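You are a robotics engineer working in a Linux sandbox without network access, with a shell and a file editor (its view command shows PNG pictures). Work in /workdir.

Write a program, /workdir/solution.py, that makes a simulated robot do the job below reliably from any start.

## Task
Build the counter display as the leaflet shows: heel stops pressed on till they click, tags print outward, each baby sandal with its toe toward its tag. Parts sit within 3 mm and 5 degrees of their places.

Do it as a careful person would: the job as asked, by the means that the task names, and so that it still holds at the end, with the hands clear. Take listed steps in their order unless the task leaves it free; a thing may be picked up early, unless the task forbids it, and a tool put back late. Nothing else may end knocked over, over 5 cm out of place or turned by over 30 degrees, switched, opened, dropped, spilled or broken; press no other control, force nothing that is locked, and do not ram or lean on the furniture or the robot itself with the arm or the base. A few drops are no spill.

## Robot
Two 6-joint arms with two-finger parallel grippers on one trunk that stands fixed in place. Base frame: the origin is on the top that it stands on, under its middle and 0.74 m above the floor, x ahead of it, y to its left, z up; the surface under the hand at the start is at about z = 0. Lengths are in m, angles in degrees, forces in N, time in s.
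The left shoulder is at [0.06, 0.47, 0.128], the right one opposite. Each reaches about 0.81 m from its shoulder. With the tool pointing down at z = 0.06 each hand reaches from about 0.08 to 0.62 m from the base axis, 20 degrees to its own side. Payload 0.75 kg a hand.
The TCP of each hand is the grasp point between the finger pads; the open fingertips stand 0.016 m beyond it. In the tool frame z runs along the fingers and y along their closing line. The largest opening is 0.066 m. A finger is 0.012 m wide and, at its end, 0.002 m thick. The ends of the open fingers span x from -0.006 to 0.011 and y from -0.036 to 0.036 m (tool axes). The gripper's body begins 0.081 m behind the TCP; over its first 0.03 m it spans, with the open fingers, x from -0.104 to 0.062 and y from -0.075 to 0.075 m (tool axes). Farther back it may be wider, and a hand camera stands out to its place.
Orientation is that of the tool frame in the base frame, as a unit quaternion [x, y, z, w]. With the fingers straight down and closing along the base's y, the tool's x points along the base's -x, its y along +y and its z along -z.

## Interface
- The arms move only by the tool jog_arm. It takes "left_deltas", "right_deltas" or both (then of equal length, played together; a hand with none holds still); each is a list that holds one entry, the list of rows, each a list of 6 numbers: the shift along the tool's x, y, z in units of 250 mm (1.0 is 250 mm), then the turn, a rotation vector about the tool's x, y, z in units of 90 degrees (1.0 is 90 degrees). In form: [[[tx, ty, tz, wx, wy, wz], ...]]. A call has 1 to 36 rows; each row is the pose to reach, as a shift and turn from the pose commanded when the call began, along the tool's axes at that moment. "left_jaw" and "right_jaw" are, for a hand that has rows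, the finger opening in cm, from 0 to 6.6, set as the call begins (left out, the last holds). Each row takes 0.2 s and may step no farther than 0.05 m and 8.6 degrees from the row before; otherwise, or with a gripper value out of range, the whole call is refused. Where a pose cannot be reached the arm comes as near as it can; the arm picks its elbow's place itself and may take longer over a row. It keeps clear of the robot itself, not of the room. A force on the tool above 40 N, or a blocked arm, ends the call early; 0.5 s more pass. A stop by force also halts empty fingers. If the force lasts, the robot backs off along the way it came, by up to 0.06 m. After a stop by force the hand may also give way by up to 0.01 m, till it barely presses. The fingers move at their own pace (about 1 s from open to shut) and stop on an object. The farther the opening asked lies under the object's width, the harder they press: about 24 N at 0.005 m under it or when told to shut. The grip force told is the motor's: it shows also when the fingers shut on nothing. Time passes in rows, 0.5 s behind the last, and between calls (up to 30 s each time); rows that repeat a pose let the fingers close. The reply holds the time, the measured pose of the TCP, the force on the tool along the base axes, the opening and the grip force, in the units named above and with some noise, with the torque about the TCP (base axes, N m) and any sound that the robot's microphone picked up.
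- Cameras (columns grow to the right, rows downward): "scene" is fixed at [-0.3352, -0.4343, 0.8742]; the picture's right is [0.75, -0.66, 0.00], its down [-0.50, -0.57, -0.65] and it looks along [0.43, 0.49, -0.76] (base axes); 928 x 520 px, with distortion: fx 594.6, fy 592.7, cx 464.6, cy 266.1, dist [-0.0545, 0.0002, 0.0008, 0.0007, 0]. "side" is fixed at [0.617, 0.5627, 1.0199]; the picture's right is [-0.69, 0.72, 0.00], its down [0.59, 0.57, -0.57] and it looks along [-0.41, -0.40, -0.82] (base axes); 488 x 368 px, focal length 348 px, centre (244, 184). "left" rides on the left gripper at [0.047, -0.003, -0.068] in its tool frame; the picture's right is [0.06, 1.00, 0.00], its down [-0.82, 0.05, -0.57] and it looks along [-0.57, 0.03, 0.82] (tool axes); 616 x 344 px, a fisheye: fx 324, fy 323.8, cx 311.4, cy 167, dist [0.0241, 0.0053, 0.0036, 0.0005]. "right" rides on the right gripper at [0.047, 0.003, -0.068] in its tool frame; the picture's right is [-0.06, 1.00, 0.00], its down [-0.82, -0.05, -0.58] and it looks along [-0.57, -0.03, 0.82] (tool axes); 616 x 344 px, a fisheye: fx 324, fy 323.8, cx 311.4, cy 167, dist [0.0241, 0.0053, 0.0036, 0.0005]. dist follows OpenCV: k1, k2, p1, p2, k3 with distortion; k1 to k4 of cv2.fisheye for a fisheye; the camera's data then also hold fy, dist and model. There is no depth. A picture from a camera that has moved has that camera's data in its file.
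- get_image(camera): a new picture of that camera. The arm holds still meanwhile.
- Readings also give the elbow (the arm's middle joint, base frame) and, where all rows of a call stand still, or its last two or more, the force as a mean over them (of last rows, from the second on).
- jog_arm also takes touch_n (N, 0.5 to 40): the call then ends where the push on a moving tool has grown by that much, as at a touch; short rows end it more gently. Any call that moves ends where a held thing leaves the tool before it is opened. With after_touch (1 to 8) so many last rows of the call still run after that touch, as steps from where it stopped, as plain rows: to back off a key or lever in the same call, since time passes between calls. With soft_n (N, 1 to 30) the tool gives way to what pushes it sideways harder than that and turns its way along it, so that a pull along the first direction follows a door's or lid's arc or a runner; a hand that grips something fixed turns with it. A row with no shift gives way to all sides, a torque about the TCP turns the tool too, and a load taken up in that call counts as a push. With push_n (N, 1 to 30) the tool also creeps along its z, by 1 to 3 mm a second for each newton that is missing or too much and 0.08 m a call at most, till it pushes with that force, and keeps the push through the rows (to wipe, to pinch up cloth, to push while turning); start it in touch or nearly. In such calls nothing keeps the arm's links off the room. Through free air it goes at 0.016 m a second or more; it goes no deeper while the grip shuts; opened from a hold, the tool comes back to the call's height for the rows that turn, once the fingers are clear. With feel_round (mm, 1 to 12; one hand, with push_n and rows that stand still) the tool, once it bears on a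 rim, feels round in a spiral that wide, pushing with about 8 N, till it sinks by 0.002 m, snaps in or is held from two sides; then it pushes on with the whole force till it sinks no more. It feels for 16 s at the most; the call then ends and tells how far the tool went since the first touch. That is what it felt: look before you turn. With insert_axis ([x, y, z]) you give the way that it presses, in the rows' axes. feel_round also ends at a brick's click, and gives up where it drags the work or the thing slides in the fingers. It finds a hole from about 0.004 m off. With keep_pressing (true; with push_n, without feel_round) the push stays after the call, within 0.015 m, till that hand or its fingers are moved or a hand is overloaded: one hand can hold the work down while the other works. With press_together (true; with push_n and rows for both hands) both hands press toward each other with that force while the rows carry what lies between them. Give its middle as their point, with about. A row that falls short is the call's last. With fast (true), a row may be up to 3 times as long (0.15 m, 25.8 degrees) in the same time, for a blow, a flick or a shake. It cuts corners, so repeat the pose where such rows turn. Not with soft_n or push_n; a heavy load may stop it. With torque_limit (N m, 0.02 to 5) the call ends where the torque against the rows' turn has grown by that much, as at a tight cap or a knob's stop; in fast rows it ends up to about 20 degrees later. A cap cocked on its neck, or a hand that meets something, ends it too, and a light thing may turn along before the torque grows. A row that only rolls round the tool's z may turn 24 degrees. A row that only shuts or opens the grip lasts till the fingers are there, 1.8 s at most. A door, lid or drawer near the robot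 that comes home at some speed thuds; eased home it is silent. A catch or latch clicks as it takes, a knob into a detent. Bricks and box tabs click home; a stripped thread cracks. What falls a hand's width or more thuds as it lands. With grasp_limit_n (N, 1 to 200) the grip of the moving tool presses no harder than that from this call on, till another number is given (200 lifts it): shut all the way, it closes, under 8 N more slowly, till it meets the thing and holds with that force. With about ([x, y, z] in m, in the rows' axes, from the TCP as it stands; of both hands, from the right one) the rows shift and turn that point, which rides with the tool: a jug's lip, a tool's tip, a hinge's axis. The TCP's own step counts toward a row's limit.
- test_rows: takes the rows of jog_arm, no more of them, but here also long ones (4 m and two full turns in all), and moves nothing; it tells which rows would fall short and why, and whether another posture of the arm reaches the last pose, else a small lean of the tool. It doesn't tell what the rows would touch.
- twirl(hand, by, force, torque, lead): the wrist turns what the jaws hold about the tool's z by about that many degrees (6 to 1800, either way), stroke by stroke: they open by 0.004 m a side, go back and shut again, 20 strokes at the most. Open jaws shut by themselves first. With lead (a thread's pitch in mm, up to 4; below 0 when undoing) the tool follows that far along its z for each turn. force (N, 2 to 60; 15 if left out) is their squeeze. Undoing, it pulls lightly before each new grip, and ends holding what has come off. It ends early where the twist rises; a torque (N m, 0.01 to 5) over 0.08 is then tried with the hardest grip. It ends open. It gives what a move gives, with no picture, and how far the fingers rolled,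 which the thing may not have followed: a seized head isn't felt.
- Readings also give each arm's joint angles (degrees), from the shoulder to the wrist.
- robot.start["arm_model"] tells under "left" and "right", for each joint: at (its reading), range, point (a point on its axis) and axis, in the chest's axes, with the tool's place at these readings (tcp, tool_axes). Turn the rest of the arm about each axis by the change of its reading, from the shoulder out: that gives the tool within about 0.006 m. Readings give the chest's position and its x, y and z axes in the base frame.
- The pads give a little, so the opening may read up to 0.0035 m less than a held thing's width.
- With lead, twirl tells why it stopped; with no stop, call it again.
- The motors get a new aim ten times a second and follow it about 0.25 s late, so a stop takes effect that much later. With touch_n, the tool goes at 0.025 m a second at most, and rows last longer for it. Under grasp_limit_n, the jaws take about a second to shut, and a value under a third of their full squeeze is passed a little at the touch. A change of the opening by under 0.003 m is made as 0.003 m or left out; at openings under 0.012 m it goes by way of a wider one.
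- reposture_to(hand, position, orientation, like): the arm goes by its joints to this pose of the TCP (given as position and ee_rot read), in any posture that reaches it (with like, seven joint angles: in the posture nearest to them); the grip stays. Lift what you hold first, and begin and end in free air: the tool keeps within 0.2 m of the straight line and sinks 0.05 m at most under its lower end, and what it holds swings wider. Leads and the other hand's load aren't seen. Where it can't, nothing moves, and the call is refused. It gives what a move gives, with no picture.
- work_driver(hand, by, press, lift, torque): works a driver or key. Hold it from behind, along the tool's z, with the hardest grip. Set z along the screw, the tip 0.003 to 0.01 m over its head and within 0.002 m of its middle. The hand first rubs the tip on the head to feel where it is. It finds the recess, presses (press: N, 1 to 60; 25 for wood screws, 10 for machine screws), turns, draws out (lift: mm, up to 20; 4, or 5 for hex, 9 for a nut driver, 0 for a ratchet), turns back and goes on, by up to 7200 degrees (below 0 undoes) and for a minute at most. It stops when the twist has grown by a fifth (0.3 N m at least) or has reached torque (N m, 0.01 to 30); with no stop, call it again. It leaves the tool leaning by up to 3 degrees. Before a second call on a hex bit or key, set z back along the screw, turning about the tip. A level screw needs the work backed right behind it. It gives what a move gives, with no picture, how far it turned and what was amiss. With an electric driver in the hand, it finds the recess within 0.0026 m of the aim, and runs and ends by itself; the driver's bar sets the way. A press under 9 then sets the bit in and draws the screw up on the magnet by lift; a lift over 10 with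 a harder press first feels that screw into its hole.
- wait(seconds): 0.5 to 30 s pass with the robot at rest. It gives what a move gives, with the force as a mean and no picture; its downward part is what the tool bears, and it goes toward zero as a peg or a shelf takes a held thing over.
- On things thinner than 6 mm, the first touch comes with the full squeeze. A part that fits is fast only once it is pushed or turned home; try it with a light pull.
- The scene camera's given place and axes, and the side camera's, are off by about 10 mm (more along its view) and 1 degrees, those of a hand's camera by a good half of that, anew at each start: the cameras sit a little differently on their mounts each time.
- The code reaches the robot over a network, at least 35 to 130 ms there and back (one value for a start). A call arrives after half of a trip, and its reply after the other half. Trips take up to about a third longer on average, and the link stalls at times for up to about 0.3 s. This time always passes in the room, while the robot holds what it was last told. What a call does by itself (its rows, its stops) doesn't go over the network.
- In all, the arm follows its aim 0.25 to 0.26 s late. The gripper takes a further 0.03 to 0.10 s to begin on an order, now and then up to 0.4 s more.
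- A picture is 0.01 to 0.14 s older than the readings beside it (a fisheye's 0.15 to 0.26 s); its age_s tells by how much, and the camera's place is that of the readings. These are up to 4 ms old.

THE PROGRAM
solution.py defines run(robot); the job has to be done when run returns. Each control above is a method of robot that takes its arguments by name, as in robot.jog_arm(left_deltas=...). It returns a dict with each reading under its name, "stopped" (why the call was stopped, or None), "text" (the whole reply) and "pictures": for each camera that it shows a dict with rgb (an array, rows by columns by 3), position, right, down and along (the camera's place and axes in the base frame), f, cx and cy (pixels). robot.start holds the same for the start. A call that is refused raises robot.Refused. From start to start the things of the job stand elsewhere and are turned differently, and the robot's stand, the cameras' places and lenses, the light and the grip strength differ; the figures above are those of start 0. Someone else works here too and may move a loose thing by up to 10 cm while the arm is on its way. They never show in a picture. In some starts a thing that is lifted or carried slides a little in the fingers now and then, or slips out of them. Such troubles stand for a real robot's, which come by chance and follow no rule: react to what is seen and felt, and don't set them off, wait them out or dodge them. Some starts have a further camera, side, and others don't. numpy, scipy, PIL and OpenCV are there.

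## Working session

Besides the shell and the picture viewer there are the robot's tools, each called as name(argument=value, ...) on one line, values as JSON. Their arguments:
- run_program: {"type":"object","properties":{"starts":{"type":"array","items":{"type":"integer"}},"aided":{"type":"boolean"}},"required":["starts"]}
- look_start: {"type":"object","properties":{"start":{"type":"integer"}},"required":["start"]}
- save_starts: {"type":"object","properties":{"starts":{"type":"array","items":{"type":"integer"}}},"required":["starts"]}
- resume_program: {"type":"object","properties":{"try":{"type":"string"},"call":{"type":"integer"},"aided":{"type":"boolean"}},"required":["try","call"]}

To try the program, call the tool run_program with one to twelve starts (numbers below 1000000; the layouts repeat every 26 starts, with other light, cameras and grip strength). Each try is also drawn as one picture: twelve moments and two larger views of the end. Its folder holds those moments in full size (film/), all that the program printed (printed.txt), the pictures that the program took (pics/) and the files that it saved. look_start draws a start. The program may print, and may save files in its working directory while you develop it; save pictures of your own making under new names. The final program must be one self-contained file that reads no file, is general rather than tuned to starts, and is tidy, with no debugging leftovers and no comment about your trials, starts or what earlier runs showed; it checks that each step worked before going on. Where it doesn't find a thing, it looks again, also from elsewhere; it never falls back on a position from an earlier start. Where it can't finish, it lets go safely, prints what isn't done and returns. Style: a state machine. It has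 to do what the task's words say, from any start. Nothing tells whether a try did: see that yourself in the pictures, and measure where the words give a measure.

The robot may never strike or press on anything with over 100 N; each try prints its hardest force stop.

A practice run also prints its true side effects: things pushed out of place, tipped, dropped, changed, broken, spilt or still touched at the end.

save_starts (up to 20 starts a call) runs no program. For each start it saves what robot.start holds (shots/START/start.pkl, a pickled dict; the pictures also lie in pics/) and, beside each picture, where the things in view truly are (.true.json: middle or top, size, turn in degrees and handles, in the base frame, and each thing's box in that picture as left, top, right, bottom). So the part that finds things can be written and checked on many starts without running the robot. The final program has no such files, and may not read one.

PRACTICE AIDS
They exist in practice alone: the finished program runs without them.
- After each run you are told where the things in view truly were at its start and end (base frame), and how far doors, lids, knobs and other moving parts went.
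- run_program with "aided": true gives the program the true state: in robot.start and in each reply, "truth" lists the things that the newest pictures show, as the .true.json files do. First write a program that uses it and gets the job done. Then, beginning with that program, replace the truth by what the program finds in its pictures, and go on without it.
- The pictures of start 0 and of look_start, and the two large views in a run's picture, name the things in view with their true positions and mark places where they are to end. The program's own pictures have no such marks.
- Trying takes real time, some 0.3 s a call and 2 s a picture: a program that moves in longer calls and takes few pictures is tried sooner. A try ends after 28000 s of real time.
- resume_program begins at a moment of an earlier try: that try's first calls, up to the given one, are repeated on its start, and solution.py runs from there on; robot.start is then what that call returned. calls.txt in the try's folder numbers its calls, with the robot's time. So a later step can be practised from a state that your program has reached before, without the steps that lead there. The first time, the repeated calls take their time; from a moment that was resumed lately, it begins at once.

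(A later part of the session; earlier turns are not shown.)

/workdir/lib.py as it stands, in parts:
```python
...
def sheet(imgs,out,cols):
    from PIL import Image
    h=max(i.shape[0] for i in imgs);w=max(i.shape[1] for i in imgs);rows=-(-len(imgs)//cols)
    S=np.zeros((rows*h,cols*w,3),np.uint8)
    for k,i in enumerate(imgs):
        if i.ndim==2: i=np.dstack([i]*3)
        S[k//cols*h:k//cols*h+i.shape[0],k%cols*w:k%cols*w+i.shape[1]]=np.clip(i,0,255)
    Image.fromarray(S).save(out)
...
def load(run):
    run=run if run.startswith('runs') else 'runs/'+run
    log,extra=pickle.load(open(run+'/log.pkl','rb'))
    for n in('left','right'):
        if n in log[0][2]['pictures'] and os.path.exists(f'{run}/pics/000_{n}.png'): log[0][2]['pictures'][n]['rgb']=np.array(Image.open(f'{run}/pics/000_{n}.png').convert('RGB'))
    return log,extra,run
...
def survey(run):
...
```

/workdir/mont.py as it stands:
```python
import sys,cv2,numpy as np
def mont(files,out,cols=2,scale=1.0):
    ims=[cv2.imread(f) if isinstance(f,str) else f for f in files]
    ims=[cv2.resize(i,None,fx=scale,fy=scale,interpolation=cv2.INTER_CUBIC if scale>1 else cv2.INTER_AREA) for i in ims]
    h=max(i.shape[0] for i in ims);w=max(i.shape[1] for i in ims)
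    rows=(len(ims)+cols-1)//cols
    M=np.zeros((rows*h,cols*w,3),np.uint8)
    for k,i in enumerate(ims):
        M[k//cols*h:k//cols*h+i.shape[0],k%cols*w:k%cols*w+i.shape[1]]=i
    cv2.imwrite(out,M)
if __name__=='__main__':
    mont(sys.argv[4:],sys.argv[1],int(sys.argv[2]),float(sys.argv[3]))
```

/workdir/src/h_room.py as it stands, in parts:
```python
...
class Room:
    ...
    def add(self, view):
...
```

```bash
cd /workdir && cat src/g_calibration.py src/h_room.py dev/recorder.py build.py lib.py
```

```text
# ---------------------------------------------------------------- calibration on the plate and the fingers

CELL = 0.004
GRID = np.stack(np.meshgrid(np.arange(-0.08, 0.76, CELL), np.arange(-0.8, 0.8, CELL), [0.0], indexing="ij"), -1)[:, :, 0]
PLATE_FREEDOM = np.array([1.0, 1.0, 0.3 * MM, 0.03 * DEG, 0.03 * DEG, 3.0])
Sighting = namedtuple("Sighting", "arm q seen information of_plate")


def from_above(view, image, z, depth=None):
    """The image as it would lie on a level plane at this height, and where that plane is in view."""
    uv = view.project(GRID + Z * z)
    clear = view.is_clear(uv)
    if depth is not None:
        clear &= view.sample(depth, uv) > norm(GRID + Z * z - view.eye)
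    return view.sample(image, uv), clear


def stencil(half_x, half_y, yaw, size):
    cells = np.stack(np.meshgrid(*[np.arange(-size, size + 1) * CELL] * 2, indexing="ij"), -1) @ rot_z(yaw)[:2, :2]
    return np.clip((np.array([half_x, half_y]) - abs(cells)) / CELL + 0.5, 0, 1).prod(-1).astype(np.float32)


def plate_guesses(view):
    """Poses at which a light, plain patch of the plate's size lies in the picture, the likeliest first."""
    light, clear = from_above(view, cv2.GaussianBlur(view.feature("light"), (0, 0), 1.5), PLATE_TOP)
    clear = clear.astype(np.float32)
    bright = clear * np.clip(1 + (light - np.percentile(light[clear > 0], 93)), 0, 1).astype(np.float32)
    guesses = []
    for yaw in np.arange(-90, 90, 10) * DEG:
        inner = stencil(0.11, 0.125, yaw, 55)
        ring = stencil(0.14, 0.155, yaw, 55) - stencil(0.12, 0.135, yaw, 55)
        score = sum(sign * cv2.filter2D(bright, -1, kernel) / (cv2.filter2D(clear, -1, kernel) + 0.3 * kernel.sum())
                    for sign, kernel in ((1, inner), (-1, ring)))
        at = np.unravel_index(np.argmax(score), score.shape)
        guesses += [(score[at], pose(GRID[at], rot_z(yaw + turn))) for turn in (0, np.pi)]
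    return [T for _, T in sorted(guesses, key=lambda guess: -guess[0])]


class Calibration:
    """Estimates both arms' faults and the plate's pose from all sightings together."""

    def __init__(self, arms):
        self.arms, self.sightings, self.plate = arms, [], None
        count = len(FAULT_SIZE)
        self.columns = {arm: slice(6 + k * count, 6 + (k + 1) * count) for k, arm in enumerate(arms)}
        self.prior = np.diag(np.r_[PLATE_FREEDOM, FAULT_SIZE, FAULT_SIZE] ** -2.0)
        self.information = self.prior

    @staticmethod
    def weakened(information, shift, turn):
        """The information left when the pose itself is only good to these deviations."""
        return np.linalg.inv(np.linalg.inv(information + spread(1.0, 1.0)) + np.linalg.inv(spread(shift, turn)))

    def see_fingers(self, view):
        fits = [fit_outline([view], lambda eye: finger_outline(view.opening), view.tool @ pose(shift),
                            spread(8 * MM, DEG), (32, 16, 8, 4, 2), masked=False)
                for shift in itertools.product(*[(0, -8 * MM, 8 * MM)] * 3)]
        fit = max(fits, key=lambda fit: fit.matched)
        if support(fit) > 0.8:
            self.add(view, fit, 0.5 * MM, 0.4 * DEG, False)
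        return support(fit) > 0.8

    def see_plate(self, view, occluders):
        """Adds a sighting of the plate if it shows well in the view."""
        known = any(s.of_plate and s.arm is view.arm for s in self.sightings)
        guesses = [self.plate] if known else plate_guesses(view)[:8]
        fits = [fit_outline([view], plate_outline, T, spread(0.02, 3 * DEG), reaches, occluders)
                for T in guesses for reaches in ((20, 12, 6, 3, 2, 2), (10, 6, 3, 2, 2), (4, 2, 2))]
        fit = max(fits, key=lambda fit: fit.matched)
        if fit.matched < 60 or support(fit) < 0.75:
            return False
        if self.plate is None:
            self.plate = pose(fit.T[:3, 3] * [1, 1, 0], rot_z(heading(fit.T)))
        self.add(view, fit, 0.3 * MM, 0.07 * DEG, True)
        return True

    def add(self, view, fit, shift, turn, of_plate):
        axes = np.kron(np.eye(2), fit.T[:3, :3])
        information = axes.T @ self.weakened(fit.information, shift, turn) @ axes
        self.sightings.append(Sighting(view.arm, view.q, inverse(view.T) @ fit.T, information, of_plate))
        self.solve()
        view.refresh()

    def terms(self, sighting):
        """A sighting's miss and its slopes by all unknowns, along the seen thing's own axes."""
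        arm = sighting.arm

        def seen():
            return (arm.camera(sighting.q) if sighting.of_plate else arm.mount) @ sighting.seen
        slopes = np.zeros((6, len(self.prior)))
        slopes[:, :6] = -np.eye(6) * sighting.of_plate
        slopes[:, self.columns[arm]] = arm.slopes(seen)
        axes = np.kron(np.eye(2), seen()[:3, :3].T)
        return axes @ difference(seen(), self.plate if sighting.of_plate else np.eye(4)), axes @ slopes

    def solve(self):
        for _ in range(3):
            level = np.zeros(6) if self.plate is None else difference(self.plate, pose(self.plate[:3, 3] * [1, 1, 0], rot_z(heading(self.plate))))
            information, pull = self.prior.copy(), self.prior @ np.concatenate([level] + [arm.fault for arm in self.arms])
            for sighting in self.sightings:
                miss, slopes = self.terms(sighting)
                weight = sighting.information
                if sighting is not self.sightings[-1]:
                    weight = weight / (1 + miss @ weight @ miss / 50)
                information += slopes.T @ weight @ slopes
                pull += slopes.T @ weight @ miss
            step = -np.linalg.solve(information, pull)
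            if self.plate is not None:
                self.plate = nudged(self.plate, step[:6])
            for arm in self.arms:
                arm.calibrate(arm.fault + step[self.columns[arm]])
            self.information = information
            if abs(step).max() < 1e-3:
                break

    def forecast(self, view):
        """What a sighting of the plate in a view yet to be taken would add to the information."""
        edges = plate_outline(apply(inverse(self.plate), view.eye))
        points, along = np.vstack([e.points for e in edges]), np.vstack([e.along for e in edges])
        uv = view.project(apply(self.plate, points))
        normal = unit(view.project(apply(self.plate, points + 1e-4 * along)) - uv) @ [[0, 1], [-1, 0]]
        clear = view.is_clear(uv + 10 * normal) & view.is_clear(uv - 10 * normal)
        if clear.mean() < 0.6:
            return None
        slope = Match(view, points[clear], uv[clear], normal[clear], None, None, None).misses(self.plate)[1]
        slopes = self.terms(Sighting(view.arm, view.q, inverse(view.T) @ self.plate, None, True))[1]
        slopes = np.kron(np.eye(2), self.plate[:3, :3]) @ slopes
        return slopes.T @ self.weakened(slope.T @ slope / 0.64, 0.3 * MM, 0.07 * DEG) @ slopes

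    def best_viewpoints(self, last, router, count):
        """Joint angles from which further sightings of the plate tell the most about an arm."""
        arm, random, options = last.arm, np.random.default_rng(1), []
        for _ in range(6000):
            R = rot_z(random.uniform(-np.pi, np.pi)) @ rot(np.r_[random.uniform(-0.6, 0.6, 2), 0]) @ DOWN
            T = pose(self.plate[:3, 3] + np.r_[random.uniform(-0.3, 0.3, 2), random.uniform(0.17, 0.34)], R)
            camera = apply(inverse(T @ arm.nominal_mount), self.plate[:3, 3])
            q = arm.joints(T) if camera[2] > 0.8 * norm(camera) and camera[1] < 0 else None
            if q is not None and len(options) < 70 and router.gap(q) > 0.03:
                gain = self.forecast(View(last.picture, arm, q))
                options += [(q, gain)] * (gain is not None)
        chosen, information = [], self.information
        for _ in range(min(count, len(options))):
            q, gain = options.pop(int(np.argmax([np.linalg.slogdet(information + gain)[1] for _, gain in options])))
            chosen, information = chosen + [q], information + gain
        return chosen


def in_order(start, stops):
    """The joint angles ordered into a short tour."""
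    tour, stops = [start], list(stops)
    while stops:
        tour.append(stops.pop(int(np.argmin([(abs(q - tour[-1]) * [2, 2, 2, 1, 1, 1]).max() for q in stops]))))
    return tour[1:]


# ---------------------------------------------------------------- the room

LEAFLET_HALF_WIDTH, LEAFLET_HALF_DEPTH = 0.21, 0.097
PARTS_ZONE = box((-1, -1, 0), (1, 1, 0.125))
LEAFLET_ZONE = box((0.5, -1, 0), (1, 1, 0.3))


def leaflet_solids():
    """The leaning card and the room that its prop takes, in a frame on the table under their middle."""
    half = LEAFLET_HALF_WIDTH
    return placed(pose(-X * 0.101, rot_y(28.5 * DEG)), [box((0, -half, 0), (0.05, half, 0.297))]) + [
        box((x, -half, 0), (LEAFLET_HALF_DEPTH, half, top)) for x, top in ((-0.06, 0.07), (-0.01, 0.16), (0.04, 0.26))]


class Room:
    """Where the table was seen bare. Walls are taken to stand wherever the table seen so far ends."""

    def __init__(self):
        self.bare, self.seen, self.covered = np.zeros((3,) + GRID.shape[:2])
        self.back, self.left, self.right = 0.6, 0.57, -0.57
        self.leaflet = None

    def walls(self):
        return [box((self.back, -2, 0), (2, 2, 2)), box((-2, self.left, 0), (2, 2, 2)), box((-2, -2, 0), (2, self.right, 2))]

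    def leaflet_solids(self):
        return [] if self.leaflet is None else placed(self.leaflet, leaflet_solids())

    def solids(self):
        return self.walls() + (self.leaflet_solids() or [LEAFLET_ZONE])

    @staticmethod
    def is_steep(view, points):
        distance = norm(points - view.eye)
        return (distance < 0.55) & (view.eye[2] > 0.62 * distance)

    def add(self, view):
        table, clear = from_above(view, view.feature("table"), 0.0, view.depth_image(Space(view.robot_shape), 0.01))
        clear &= view.eye[2] > 0.3 * norm(GRID - view.eye)
        self.seen += clear
        self.bare += clear * table
        inner = cv2.erode(clear.astype(np.uint8), np.ones((11, 11), np.uint8)) > 0
        self.covered += inner & self.is_steep(view, GRID)
        bare = cv2.morphologyEx((self.bare > 0.7).astype(np.uint8), cv2.MORPH_OPEN, np.ones((7, 7), np.uint8))
        _, labels, stats, _ = cv2.connectedComponentsWithStats(bare)
        cells = GRID[(bare > 0) & (stats[labels, cv2.CC_STAT_AREA] > 500) & (GRID[..., 0] > 0.05)]
        if len(cells) > 500:
            x, y = np.sort(cells[:, 0]), np.sort(cells[:, 1])
            self.back, self.left, self.right = max(0.6, x[-20]), max(0.57, y[-20]), min(-0.57, y[20])

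    def find_leaflet(self, plate):
        """Fits the leaflet's footprint to the gap in the bare table beyond the plate."""
        bare = np.minimum(self.bare, 1).astype(np.float32)
        taken = ((self.seen > 0) - bare).astype(np.float32)
        ahead = GRID[..., 0] > plate[0, 3] + 0.15
        best = []
        for yaw in np.arange(-20, 21, 2) * DEG:
            inner = stencil(LEAFLET_HALF_DEPTH, LEAFLET_HALF_WIDTH, yaw, 66)
            ring = stencil(LEAFLET_HALF_DEPTH + 0.016, LEAFLET_HALF_WIDTH + 0.016, yaw, 66) - inner
            rim = inner - stencil(LEAFLET_HALF_DEPTH - 0.016, LEAFLET_HALF_WIDTH - 0.016, yaw, 66)
            score = (cv2.filter2D(bare, -1, ring - 2 * inner) + 0.3 * cv2.filter2D(taken, -1, rim)) / ring.sum() * ahead
            at = np.unravel_index(np.argmax(score), score.shape)
            best.append((score[at], pose(GRID[at], rot_z(yaw))))
        score, T = max(best, key=lambda entry: entry[0])
        self.leaflet = T if score > 0.5 else None
        return score

    def wanted(self, plate):
        """Spots on the table where a part could lie, and what a further view of each is worth."""
        spots, covered = GRID[::6, ::6].reshape(-1, 3), self.covered[::6, ::6].ravel()
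        keep = ((spots[:, 0] > -0.03) & (spots[:, 0] < self.back + 0.02) & (spots[:, 1] < self.left + 0.02)
                & (spots[:, 1] > self.right - 0.02))
        taken = TRUNK + placed(plate, PLATE_SOLIDS[:1]) + self.leaflet_solids()
        keep &= Space(taken).distances(spots + Z * 0.01).min(0) > 0.015
        return spots[keep], np.array([1.0, 0.35, 0.05, 0.0])[np.minimum(covered[keep], 3).astype(int)]


def lookouts(last):
    """The views that an arm could take from high above the table."""
    arm, views = last.arm, []
    for bearing in np.arange(-45, 121, 15) * DEG:
        for radius, z, tilt in ((0.2, 0.28, 15), (0.2, 0.22, 40), (0.3, 0.28, 15), (0.4, 0.28, 15), (0.36, 0.3, 0), (0.45, 0.32, -15)):
            for roll in (0, -60, 60) if bearing < 20 * DEG else (0,):
                q = arm.joints(perch(arm, bearing, radius, z, tilt * DEG) @ pose(turn=rot_z(roll * DEG)))
                if q is not None:
                    views.append(q)
    return views


def shown(last, q, spots, space):
    """Which spots a picture from these joint angles would show well."""
    view = View(last.picture, last.arm, q)
    uv = view.project(spots[:, None] + 0.02 * np.array([X, -X, Y, -Y, 2 * Z]))
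    return view.is_clear(uv).all(1) & Room.is_steep(view, spots) & ~space.hides(view.eye, spots + Z * 0.01)


import pickle, traceback, time as _time, os, re, copy
np.set_printoptions(precision=1, suppress=True, linewidth=200)
RESUME=None;STOP_AFTER=None;VERBOSE=False
def show(T): return '(%.1f %.1f %.1f | %s)'%(*(T[:3,3]*1e3),' '.join('%.1f'%a for a in Rotation.from_matrix(T[:3,:3]).as_euler('xyz',True)))
class Recorder:
    def __init__(s, robot):
        s.robot=robot; s.Refused=robot.Refused; s.start=robot.start; s.log=[('start',{},s.slim(robot.start))]; s.extra={'views':[],'shapes':[],'fits':[]}; s.t=0; s.notes=open('notes.txt','w'); s.count=0; s.base=0
    def slim(s, r):
        r=dict(r); r['pictures']={k:{a:b for a,b in p.items() if a!='rgb'} for k,p in r.get('pictures',{}).items()}; return r
    def __getattr__(s, name):
        f=getattr(s.robot,name)
        def call(**k):
            r=f(**k); s.log.append((name,k,s.slim(r))); s.t=r.get('t',s.t)
            if r.get('stopped') or heard(r): note('  !',name,r.get('stopped'),heard(r))
            return r
        return call
    def save(s): pickle.dump((s.log,s.extra),open('log.pkl','wb'))
def heard(r): return ' '.join(l for l in r.get('text','').splitlines() if re.search('sound|heard|click|thud',l))
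def note(*a): print('%d t%.0f'%(len(REC.log)-1+REC.base,REC.t),*a,file=REC.notes,flush=True)
def note_view(v):
    v.index=len(REC.extra['views']);REC.extra['views'].append((len(REC.log)-1,v.arm.name,v.q,''));REC.extra['shapes'].append([tuple(s) for s in v.robot_shape])
def note_fit(label,view,outline,fit,T0,local=False):
    d=difference(fit.T,T0)
    if local: d=np.r_[d[:3]@T0[:3,:3],d[3:]@T0[:3,:3]]
    note('  %s v%d %.0f/%.0f'%(label,view.index,fit.matched,fit.expected),d/np.repeat([MM,DEG],3))
    REC.extra['fits'].append((label,view.index,view.project(apply(fit.T,np.vstack([e.points for e in outline(apply(inverse(fit.T),view.eye))])))))
def note_move(m,seat):
    tl=lambda b:round(np.degrees(np.arccos(min(1,-(b.part@b.grip.T)[2,2]))))
    note('MOVE',m.thing.kind.name,show(m.thing.T),'->',seat.name if m.seat else 'relay '+show(m.place.part),m.pick.arm.name,'tilt',tl(m.pick),tl(m.place),'open %.0f'%(m.pick.opening*1e3),'cost %.1f %.1f'%(m.pick.cost,m.place.cost))
KINDS={k.name:k for k in POSTS+[SHELF,STOP]+TAGS+SANDALS}
class Pk(pickle.Pickler):
    def persistent_id(s,o):
        if isinstance(o,Kind): return o.name
        if o is REC: return 'REC'
        if isinstance(o,type) and o.__name__ in globals() and globals()[o.__name__] is o and o.__module__==Job.__module__: return 'class '+o.__name__
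class Un(pickle.Unpickler):
    def persistent_load(s,k): return REC if k=='REC' else globals()[k[6:]] if k.startswith('class ') else KINDS[k]
def checkpoint(job):
    os.makedirs('cp',exist_ok=True);keep=job.views;last={v.arm:v for v in keep}
    for v in last.values(): v.features={}
    job.views=list(last.values())
    try: Pk(open('cp/%d.pkl'%(len(REC.log)-1+REC.base),'wb')).dump(job)
    finally: job.views=keep
    REC.extra.update(plate=job.plate,faults={a.name:a.fault for a in job.arms},leaflet=job.room.leaflet,things=[(t.kind.name,t.T) for t in job.things])
    if STOP_AFTER is not None and sum(s.thing is not None for s in job.seats)>=STOP_AFTER: raise KeyboardInterrupt
def restored(job,state):
    if RESUME is None: return job,state
    old=Un(open('/workdir/runs/%s/cp/%d.pkl'%RESUME,'rb')).load();REC.base=RESUME[1]
    job.__dict__.update(old.__dict__);return job,job.choose
_run=run
def run(robot):
    global REC
    REC=Recorder(robot)
    try: _run(REC)
    except KeyboardInterrupt: pass
    except Exception: traceback.print_exc(file=__import__('sys').stdout);note(traceback.format_exc())
    note('END cpu %.0f'%_time.process_time());REC.save()
"""build.py dev [K=V ...] | final"""
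import glob,sys,re
mode=sys.argv[1] if len(sys.argv)>1 else 'dev'
s=''.join(open(f).read() for f in sorted(glob.glob('/workdir/src/[a-z]_*.py')))
if mode=='final': s=''.join(l for l in s.splitlines(True) if not l.rstrip().endswith('# dev'))
else: s+='\n\n'+open('/workdir/dev/recorder.py').read()+'\n'+'\n'.join(sys.argv[2:])
open('/workdir/solution.py','w').write(s.rstrip('\n')+'\n')
compile(s,'solution.py','exec');print(len(s.splitlines()),'lines')
import glob,pickle,json,sys,time
for _f in sorted(glob.glob('/workdir/src/[a-y]_*.py')): exec(compile(open(_f).read(),_f,'exec'))
from mont import mont
np.set_printoptions(precision=2,suppress=True,linewidth=200)
class Fake:
    def __init__(s,start): s.start=start
def start(s): return pickle.load(open(f'/workdir/shots/{s}/start.pkl','rb'))
def draw(view,outline,T,img=None,col=(255,0,0),scale=2):
    if img is None: img=cv2.resize(view.rgb.astype(np.uint8),None,fx=scale,fy=scale,interpolation=cv2.INTER_CUBIC)
    for e in outline(apply(inverse(T),view.eye)):
        for u in (view.project(apply(T,e.points))+.5)*scale-.5: cv2.circle(img,tuple(int(round(x*16)) for x in u),16,col,-1,cv2.LINE_AA,4)
    return img
def sheet(imgs,out,cols):
    from PIL import Image
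    h=max(i.shape[0] for i in imgs);w=max(i.shape[1] for i in imgs);rows=-(-len(imgs)//cols)
    S=np.zeros((rows*h,cols*w,3),np.uint8)
    for k,i in enumerate(imgs):
        if i.ndim==2: i=np.dstack([i]*3)
        S[k//cols*h:k//cols*h+i.shape[0],k%cols*w:k%cols*w+i.shape[1]]=np.clip(i,0,255)
    Image.fromarray(S).save(out)
def view_of(arm,picture):
    U,_,V=np.linalg.svd(np.c_[picture["right"],picture["down"],picture["along"]])
    return View(picture,arm,arm.chain.solve(pose(picture["position"],U@V)@inverse(arm.nominal_mount)))
def show(T): return '(%.1f %.1f %.1f | %s)'%(*(T[:3,3]*1e3),' '.join('%.2f'%a for a in Rotation.from_matrix(T[:3,:3]).as_euler('xyz',True)))
def truth(s): return json.load(open(f'/workdir/shots/{s%26}/pics/000_scene.true.json'))['things']
from PIL import Image
import os
def load(run):
    run=run if run.startswith('runs') else 'runs/'+run
    log,extra=pickle.load(open(run+'/log.pkl','rb'))
    for n in('left','right'):
        if n in log[0][2]['pictures'] and os.path.exists(f'{run}/pics/000_{n}.png'): log[0][2]['pictures'][n]['rgb']=np.array(Image.open(f'{run}/pics/000_{n}.png').convert('RGB'))
    return log,extra,run
def picture(log,run,i,name):
    p=dict(log[i][2]['pictures'][name]);fs=sorted((f for f in glob.glob(run+'/pics/*.png') if '/000_' not in f),key=lambda f:int(os.path.basename(f).split('_')[0]));k=sum(l[0]=='get_image' for l in log[:i]);k+=len(fs)-sum(l[0]=='get_image' for l in log);assert name in fs[k];p['rgb']=np.array(Image.open(fs[k]).convert('RGB'));return p
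def survey(run):
    log,extra,run=load(run);arms={n:Arm(Fake(log[0][2]),n) for n in('left','right')}
    for n,a in arms.items(): a.calibrate(extra['faults'][n] if len(extra['faults'][n])==len(FAULT_SIZE) else a.fault)
    views=[]
    for i,n,q,tag in extra['views']:
        j=max(j for j in range(i) if log[j][0]!='get_image');arms[n].take(log[j][2]);v=View(picture(log,run,i,n),arms[n],arms[n].q);v.tag=tag;v.index=i
        if 'shapes' in extra: v.robot_shape=[Solid(*x) for x in extra['shapes'][len(views)]]
        views.append(v)
    return views,arms,extra
def mosaic(views,z=0.0):
    S=[]
    for v in views:
        im,c=from_above(v,v.rgb,z);d=norm(GRID-v.eye);c=c&(v.eye[2]/d>.5)
        S.append(np.where(c[...,None],im,np.nan))
    import warnings;warnings.simplefilter('ignore')
    return np.nan_to_num(np.nanmedian(S,0))[::-1,::-1]
for _f in glob.glob('/workdir/v/[abc].png'): os.remove(_f)
def fit_shape(views,make,T,p,free,pose_prior,reaches=(6,3,2,2),occluders=None,psig=None,verbose=True):
    """make(p)->outline(eye); p dict; per view small pose slack"""
    p=dict(p);p0=dict(p)
    for reach in reaches:
      for rep in range(2):
        n=6+len(free);H=np.zeros((n,n));g=np.zeros(n);res=[];exp=0
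        for v in views:
            eye=apply(inverse(T),v.eye);E=make(p)(eye);P=np.vstack([e.points for e in E])
            occ=occluders(p,T) if callable(occluders) else occluders
            m=v.match(E,T,reach,occ);exp+=m.expected
            if not len(m.points): continue
            idx=np.argmin(norm(m.points[:,None]-P[None]),1)
            miss,J=m.misses(T);cols=[]
            for k in free:
                q=dict(p);q[k]+=1e-5;P2=np.vstack([e.points for e in make(q)(eye)])
                cols.append(((v.project(apply(T,P2[idx]))-v.project(apply(T,P[idx])))*m.normal).sum(1)/1e-5)
            Jv=J[:,:3];J=np.c_[J,np.array(cols).reshape(len(free),-1).T] if free else J
            s=np.zeros(3)
            for it in range(3):
                r=miss+Jv@s;w=m.weights/(1+(r/(.3*reach+.1))**2)/.36
                A=Jv.T@(Jv*w[:,None])+np.eye(3)/(.4*MM)**2;s=-np.linalg.solve(A,Jv.T@(w*miss))
            C=J.T@(Jv*w[:,None]);H+=J.T@(J*w[:,None])-C@np.linalg.solve(A,C.T);g+=J.T@(w*(miss+Jv@s));res+=list(miss+Jv@s)
        H[:6,:6]+=pose_prior
        for i,k in enumerate(free): sg=(psig or {}).get(k,3*MM);H[6+i,6+i]+=sg**-2;g[6+i]+=(p[k]-p0[k])*sg**-2
        d=-np.linalg.solve(H,g);T=nudged(T,d[:6])
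        for i,k in enumerate(free): p[k]+=d[6+i]
    sd=np.sqrt(np.diag(np.linalg.inv(H)))
    if verbose: print(show(T),'n',len(res),'of %.0f'%exp,'med %.2f'%np.median(np.abs(res)),' '.join('%s=%.2f±%.2f'%(k,p[k]*1e3,sd[6+i]*1e3) for i,k in enumerate(free)))
    return T,p
def crop(view,c,r,scale=4,outline=None,T=None,occ=None):
    u=view.project(np.array(c,float));big=cv2.resize(view.rgb,None,fx=scale,fy=scale,interpolation=cv2.INTER_CUBIC).clip(0,255)
    big=(255*(big/255)**.7).astype(np.uint8)
    if outline is not None:
        for e in outline(apply(inverse(T),view.eye)):
            W=apply(T,e.points)
            if occ is not None and len(W): W=W[~occ.hides(view.eye,W)]
            for w in (view.project(W)+.5)*scale-.5: cv2.circle(big,tuple(int(round(x*16)) for x in w),20,(0,255,255),-1,cv2.LINE_AA,4)
    big=cv2.copyMakeBorder(big,*[r*scale*2]*4,cv2.BORDER_CONSTANT);a=((u+r)*scale).astype(int).clip(0,None)
    return big[a[1]:a[1]+2*r*scale,a[0]:a[0]+2*r*scale]
def true_things(s,things=None):
    """[(kind,T)] from truth; colours by listing order"""
    out=[];n={'article tag':0,'baby sandal':0}
    for t in things or truth(s):
        nm=t['name'];c=np.array(t['centre'])*[1,1,0];T=pose(c,rot_z((t['yaw']+90)*DEG))
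        if nm.endswith('post'): k=[p for p in POSTS if p.name==nm][0]
        elif nm=='display shelf': k=SHELF
        elif nm=='heel stop': k=STOP
        elif nm in n: k=(TAGS if 'tag' in nm else SANDALS)[n[nm]];n[nm]+=1
        else: continue
        out.append((k,T))
    return out
SURVEYS=['009_start0','009_start1']+['010_start%d'%k for k in(2,4,9,12,14,21)]
```

View /workdir/runs/012_start21/film.png

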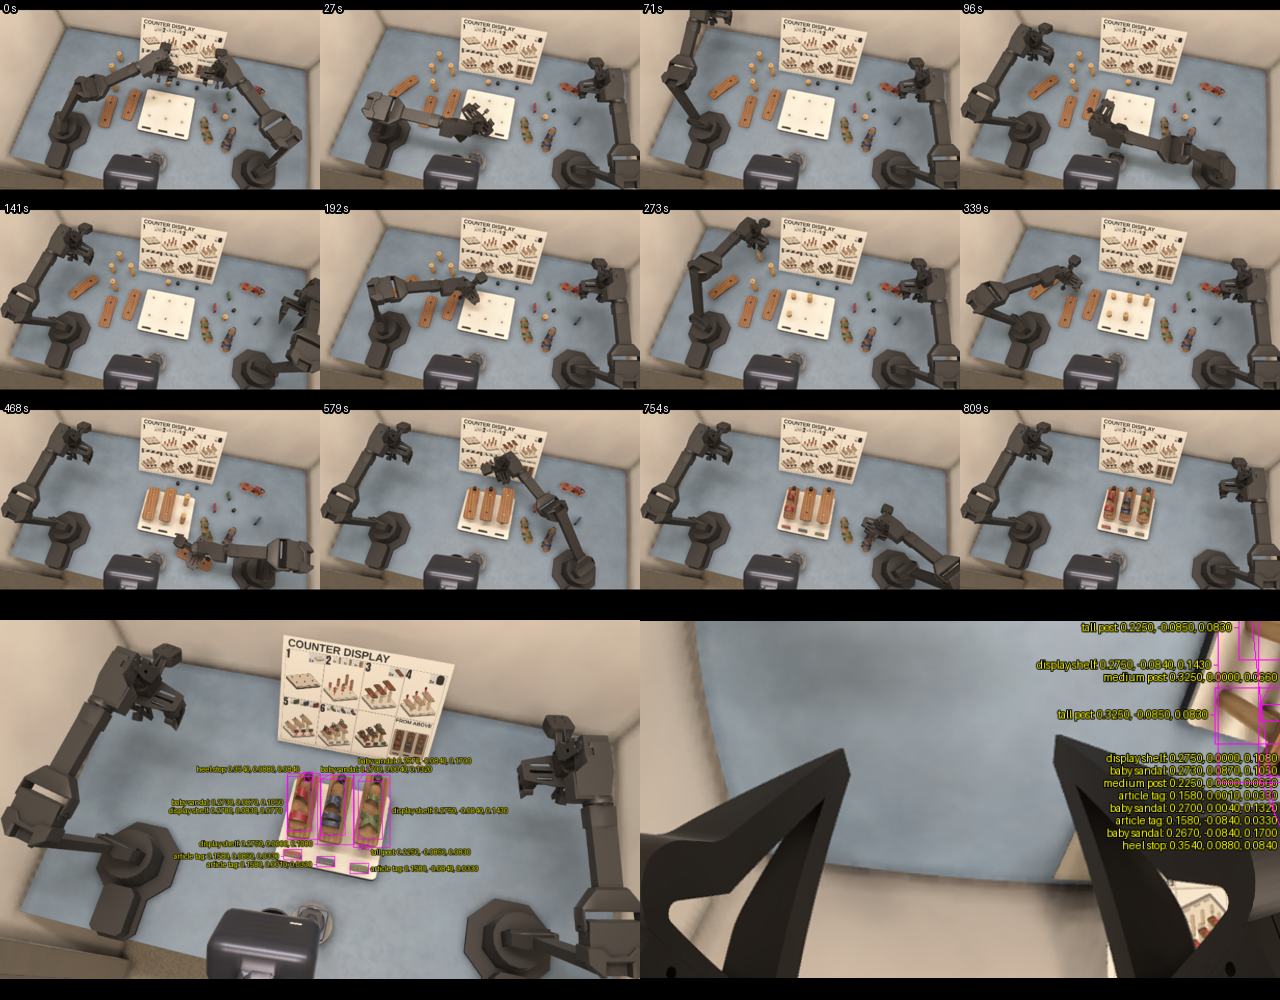

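```bash
cd /workdir && cat > t5.py <<'E'
exec(open('lib.py').read())
log,extra,run=load('012_start21')
keys=set()
for l in log: keys|=set(l[2].keys())
print(keys)
for i in (303,306,329,352): print(i,log[i][2]['text'],'\n')
import re
lines=set()
for l in log:
    for x in l[2].get('text','').splitlines(): lines.add(re.sub(r'-?[\d.]+','#',x)[:150])
print('\n'.join(sorted(lines)))
E
python3 t5.py; cat runs/012_start21/printed.txt | tail -40; sed -n 300,310p runs/012_start21/calls.txt | cut -c1-300
```

```text
{'left_torque', 'left_gripper_width', 'chest axes', 'right_torque', "left joints allow a turn about the tool's z of", 'left_position', 'taken', 'right_force', 'left_finger_force', 'right_position', 'right_gripper_width', 'text', 'right_finger_force', 'chest position', 'right_mean force', 'left_ee_rot', 'right_ee_rot', "right joints allow a turn about the tool's z of", 'arm_model', 'left_force', 'right_elbow', 'left_mean force', 'left_elbow', 't', 'left_joint angles', 'pictures', 'stopped', 'right_joint angles'}
303 t: 520.5
left_position: [0.3325, 0.4052, 0.2794]
left_ee_rot: [0.103, 0.993, -0.053, 0.001]
left_force: [1.1, 0.4, 0.4]
left_mean force: [0.88, -0.05, 0.46]
left_torque: [-0.01, 0.0, -0.02]
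left_gripper_width: 0.0659
left_finger_force: 0.1
left_joint angles: [9.1, -14.8, 0.0, 96.2, 6.1, 98.0, -1.9]
left_elbow: [0.041, 0.473, 0.433]
right_position: [0.3542, 0.0821, 0.0925]
right_ee_rot: [-0.463, 0.872, 0.096, 0.127]
right_force: [6.9, 11.4, 6.1]
right_mean force: [6.38, 11.7, 5.86]
right_torque: [-0.21, 0.16, 0.0]
right_gripper_width: 0.0186
right_finger_force: 33.0
right_joint angles: [61.6, 48.1, 0.0, 42.3, 1.1, 71.4, 5.5]
right_elbow: [0.1851, -0.239, 0.2842]
right joints allow a turn about the tool's z of: [170.0, -180.0]
chest position: [0.0001, -0.0001, 0.128]
chest axes: [[1.0, 0.0, 0.0001], [0.0, 1.0, 0.0], [-0.0001, 0.0, 1.0]] 

306 t: 525.2
left_position: [0.3325, 0.4053, 0.2795]
left_ee_rot: [0.103, 0.993, -0.053, 0.001]
left_force: [-0.1, 0.0, -0.1]
left_mean force: [0.22, 0.18, 0.1]
left_torque: [-0.01, 0.0, 0.01]
left_gripper_width: 0.0659
left_finger_force: 0.1
left_joint angles: [9.1, -14.8, 0.0, 96.2, 6.1, 98.0, -1.9]
left_elbow: [0.041, 0.473, 0.433]
right_position: [0.3579, 0.0841, 0.09]
right_ee_rot: [-0.458, 0.872, 0.103, 0.14]
right_force: [-1.9, -4.3, 10.5]
right_mean force: [-1.7, -4.91, 10.77]
right_torque: [0.12, -0.04, -0.01]
right_gripper_width: 0.0186
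right_finger_force: 33.0
right_joint angles: [61.4, 47.5, 0.0, 44.2, 1.0, 68.5, 5.8]
right_elbow: [0.1851, -0.2399, 0.2874]
right joints allow a turn about the tool's z of: [170.0, -180.0]
chest position: [0.0001, -0.0001, 0.128]
chest axes: [[1.0, 0.0, 0.0001], [0.0, 1.0, 0.0], [-0.0001, 0.0, 1.0]] 

329 t: 560.9
left_position: [0.3323, 0.4054, 0.2798]
left_ee_rot: [0.103, 0.993, -0.052, 0.002]
left_force: [-0.3, -0.5, 0.6]
left_mean force: [0.12, 0.1, 0.13]
left_torque: [0.01, -0.01, 0.01]
left_gripper_width: 0.0659
left_finger_force: 0.3
left_joint angles: [9.1, -14.9, 0.0, 96.2, 6.0, 98.1, -1.9]
left_elbow: [0.041, 0.473, 0.433]
right_position: [0.3562, -0.0027, 0.1243]
right_ee_rot: [-0.337, 0.926, 0.084, 0.15]
right_force: [4.1, 3.8, 15.2]
right_mean force: [3.59, 4.42, 15.27]
right_torque: [-0.24, 0.13, 0.03]
right_gripper_width: 0.0186
right_finger_force: 32.7
right_joint angles: [58.8, 27.5, 0.0, 72.9, -3.8, 60.2, 20.1]
right_elbow: [0.1591, -0.306, 0.3669]
right joints allow a turn about the tool's z of: [150.0, -190.0]
chest position: [0.0001, -0.0001, 0.128]
chest axes: [[1.0, 0.0, 0.0002], [0.0, 1.0, 0.0], [-0.0002, 0.0, 1.0]] 

352 t: 595.7
left_position: [0.3322, 0.4053, 0.2799]
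left_ee_rot: [0.103, 0.993, -0.052, 0.002]
left_force: [-0.5, -0.5, -0.2]
left_mean force: [-0.23, 0.1, -0.17]
left_torque: [0.0, 0.0, 0.03]
left_gripper_width: 0.0659
left_finger_force: 0.0
left_joint angles: [9.1, -14.9, 0.0, 96.2, 6.0, 98.1, -1.9]
left_elbow: [0.041, 0.473, 0.433]
right_position: [0.3559, -0.0862, 0.1615]
right_ee_rot: [-0.347, 0.934, 0.046, 0.07]
right_force: [4.7, 3.7, 15.7]
right_mean force: [4.14, 2.95, 16.27]
right_torque: [-0.18, 0.32, 0.04]
right_gripper_width: 0.0189
right_finger_force: 32.3
right_joint angles: [52.3, 18.8, 0.0, 77.8, 0.1, 73.8, 11.4]
right_elbow: [0.1541, -0.3492, 0.393]
right joints allow a turn about the tool's z of: [160.0, -180.0]
chest position: [0.0001, -0.0001, 0.128]
chest axes: [[1.0, 0.0, 0.0002], [0.0, 1.0, 0.0], [-0.0002, 0.0, 1.0]] 

chest axes: [[#, #, #], [#, #, #], [#, #, #]]
chest position: [#, #, #]
left joints allow a turn about the tool's z of: [#, #]
left_ee_rot: [#, #, #, #]
left_elbow: [#, #, #]
left_finger_force: #
left_force: [#, #, #]
left_gripper_width: #
left_joint angles: [#, #, #, #, #, #, #]
left_mean force: [#, #, #]
left_position: [#, #, #]
left_torque: [#, #, #]
right joints allow a turn about the tool's z of: [#, #]
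right_ee_rot: [#, #, #, #]
right_elbow: [#, #, #]
right_finger_force: #
right_force: [#, #, #]
right_gripper_width: #
right_joint angles: [#, #, #, #, #, #, #]
right_mean force: [#, #, #]
right_position: [#, #, #]
right_torque: [#, #, #]
t: #
taken
300 516.6 s jog_arm
301 517.8 s jog_arm
302 519.3 s jog_arm
303 520.5 s jog_arm
304 521.8 s jog_arm
305 523.4 s jog_arm
306 525.2 s jog_arm
307 526.3 s jog_arm
308 527.9 s jog_arm
309 529.7 s jog_arm
310 529.7 s get_image
```

```bash
cd /workdir && cat > t6.py <<'E'
exec(open('lib.py').read())
views,arms,extra=survey('012_start21')
def img(k,scale=2):
    v=views[k];im=cv2.resize(v.rgb.astype(np.uint8),None,fx=scale,fy=scale,interpolation=cv2.INTER_CUBIC)
    im=(255*(im/255)**.75).astype(np.uint8)
    for lab,i,uv in extra['fits']:
        if i==k:
            for u in (uv+.5)*scale-.5: cv2.circle(im,tuple(int(round(x*16)) for x in u),14,{'hold':(0,255,0),'seat':(255,0,0),'confirm':(0,255,255)}[lab],-1,cv2.LINE_AA,4)
    return im
sheet([img(k) for k in map(int,sys.argv[1:])],'v/a.png',2)
E
python3 t6.py 60 61 80 81 84 85
```

```text
(no output)
```

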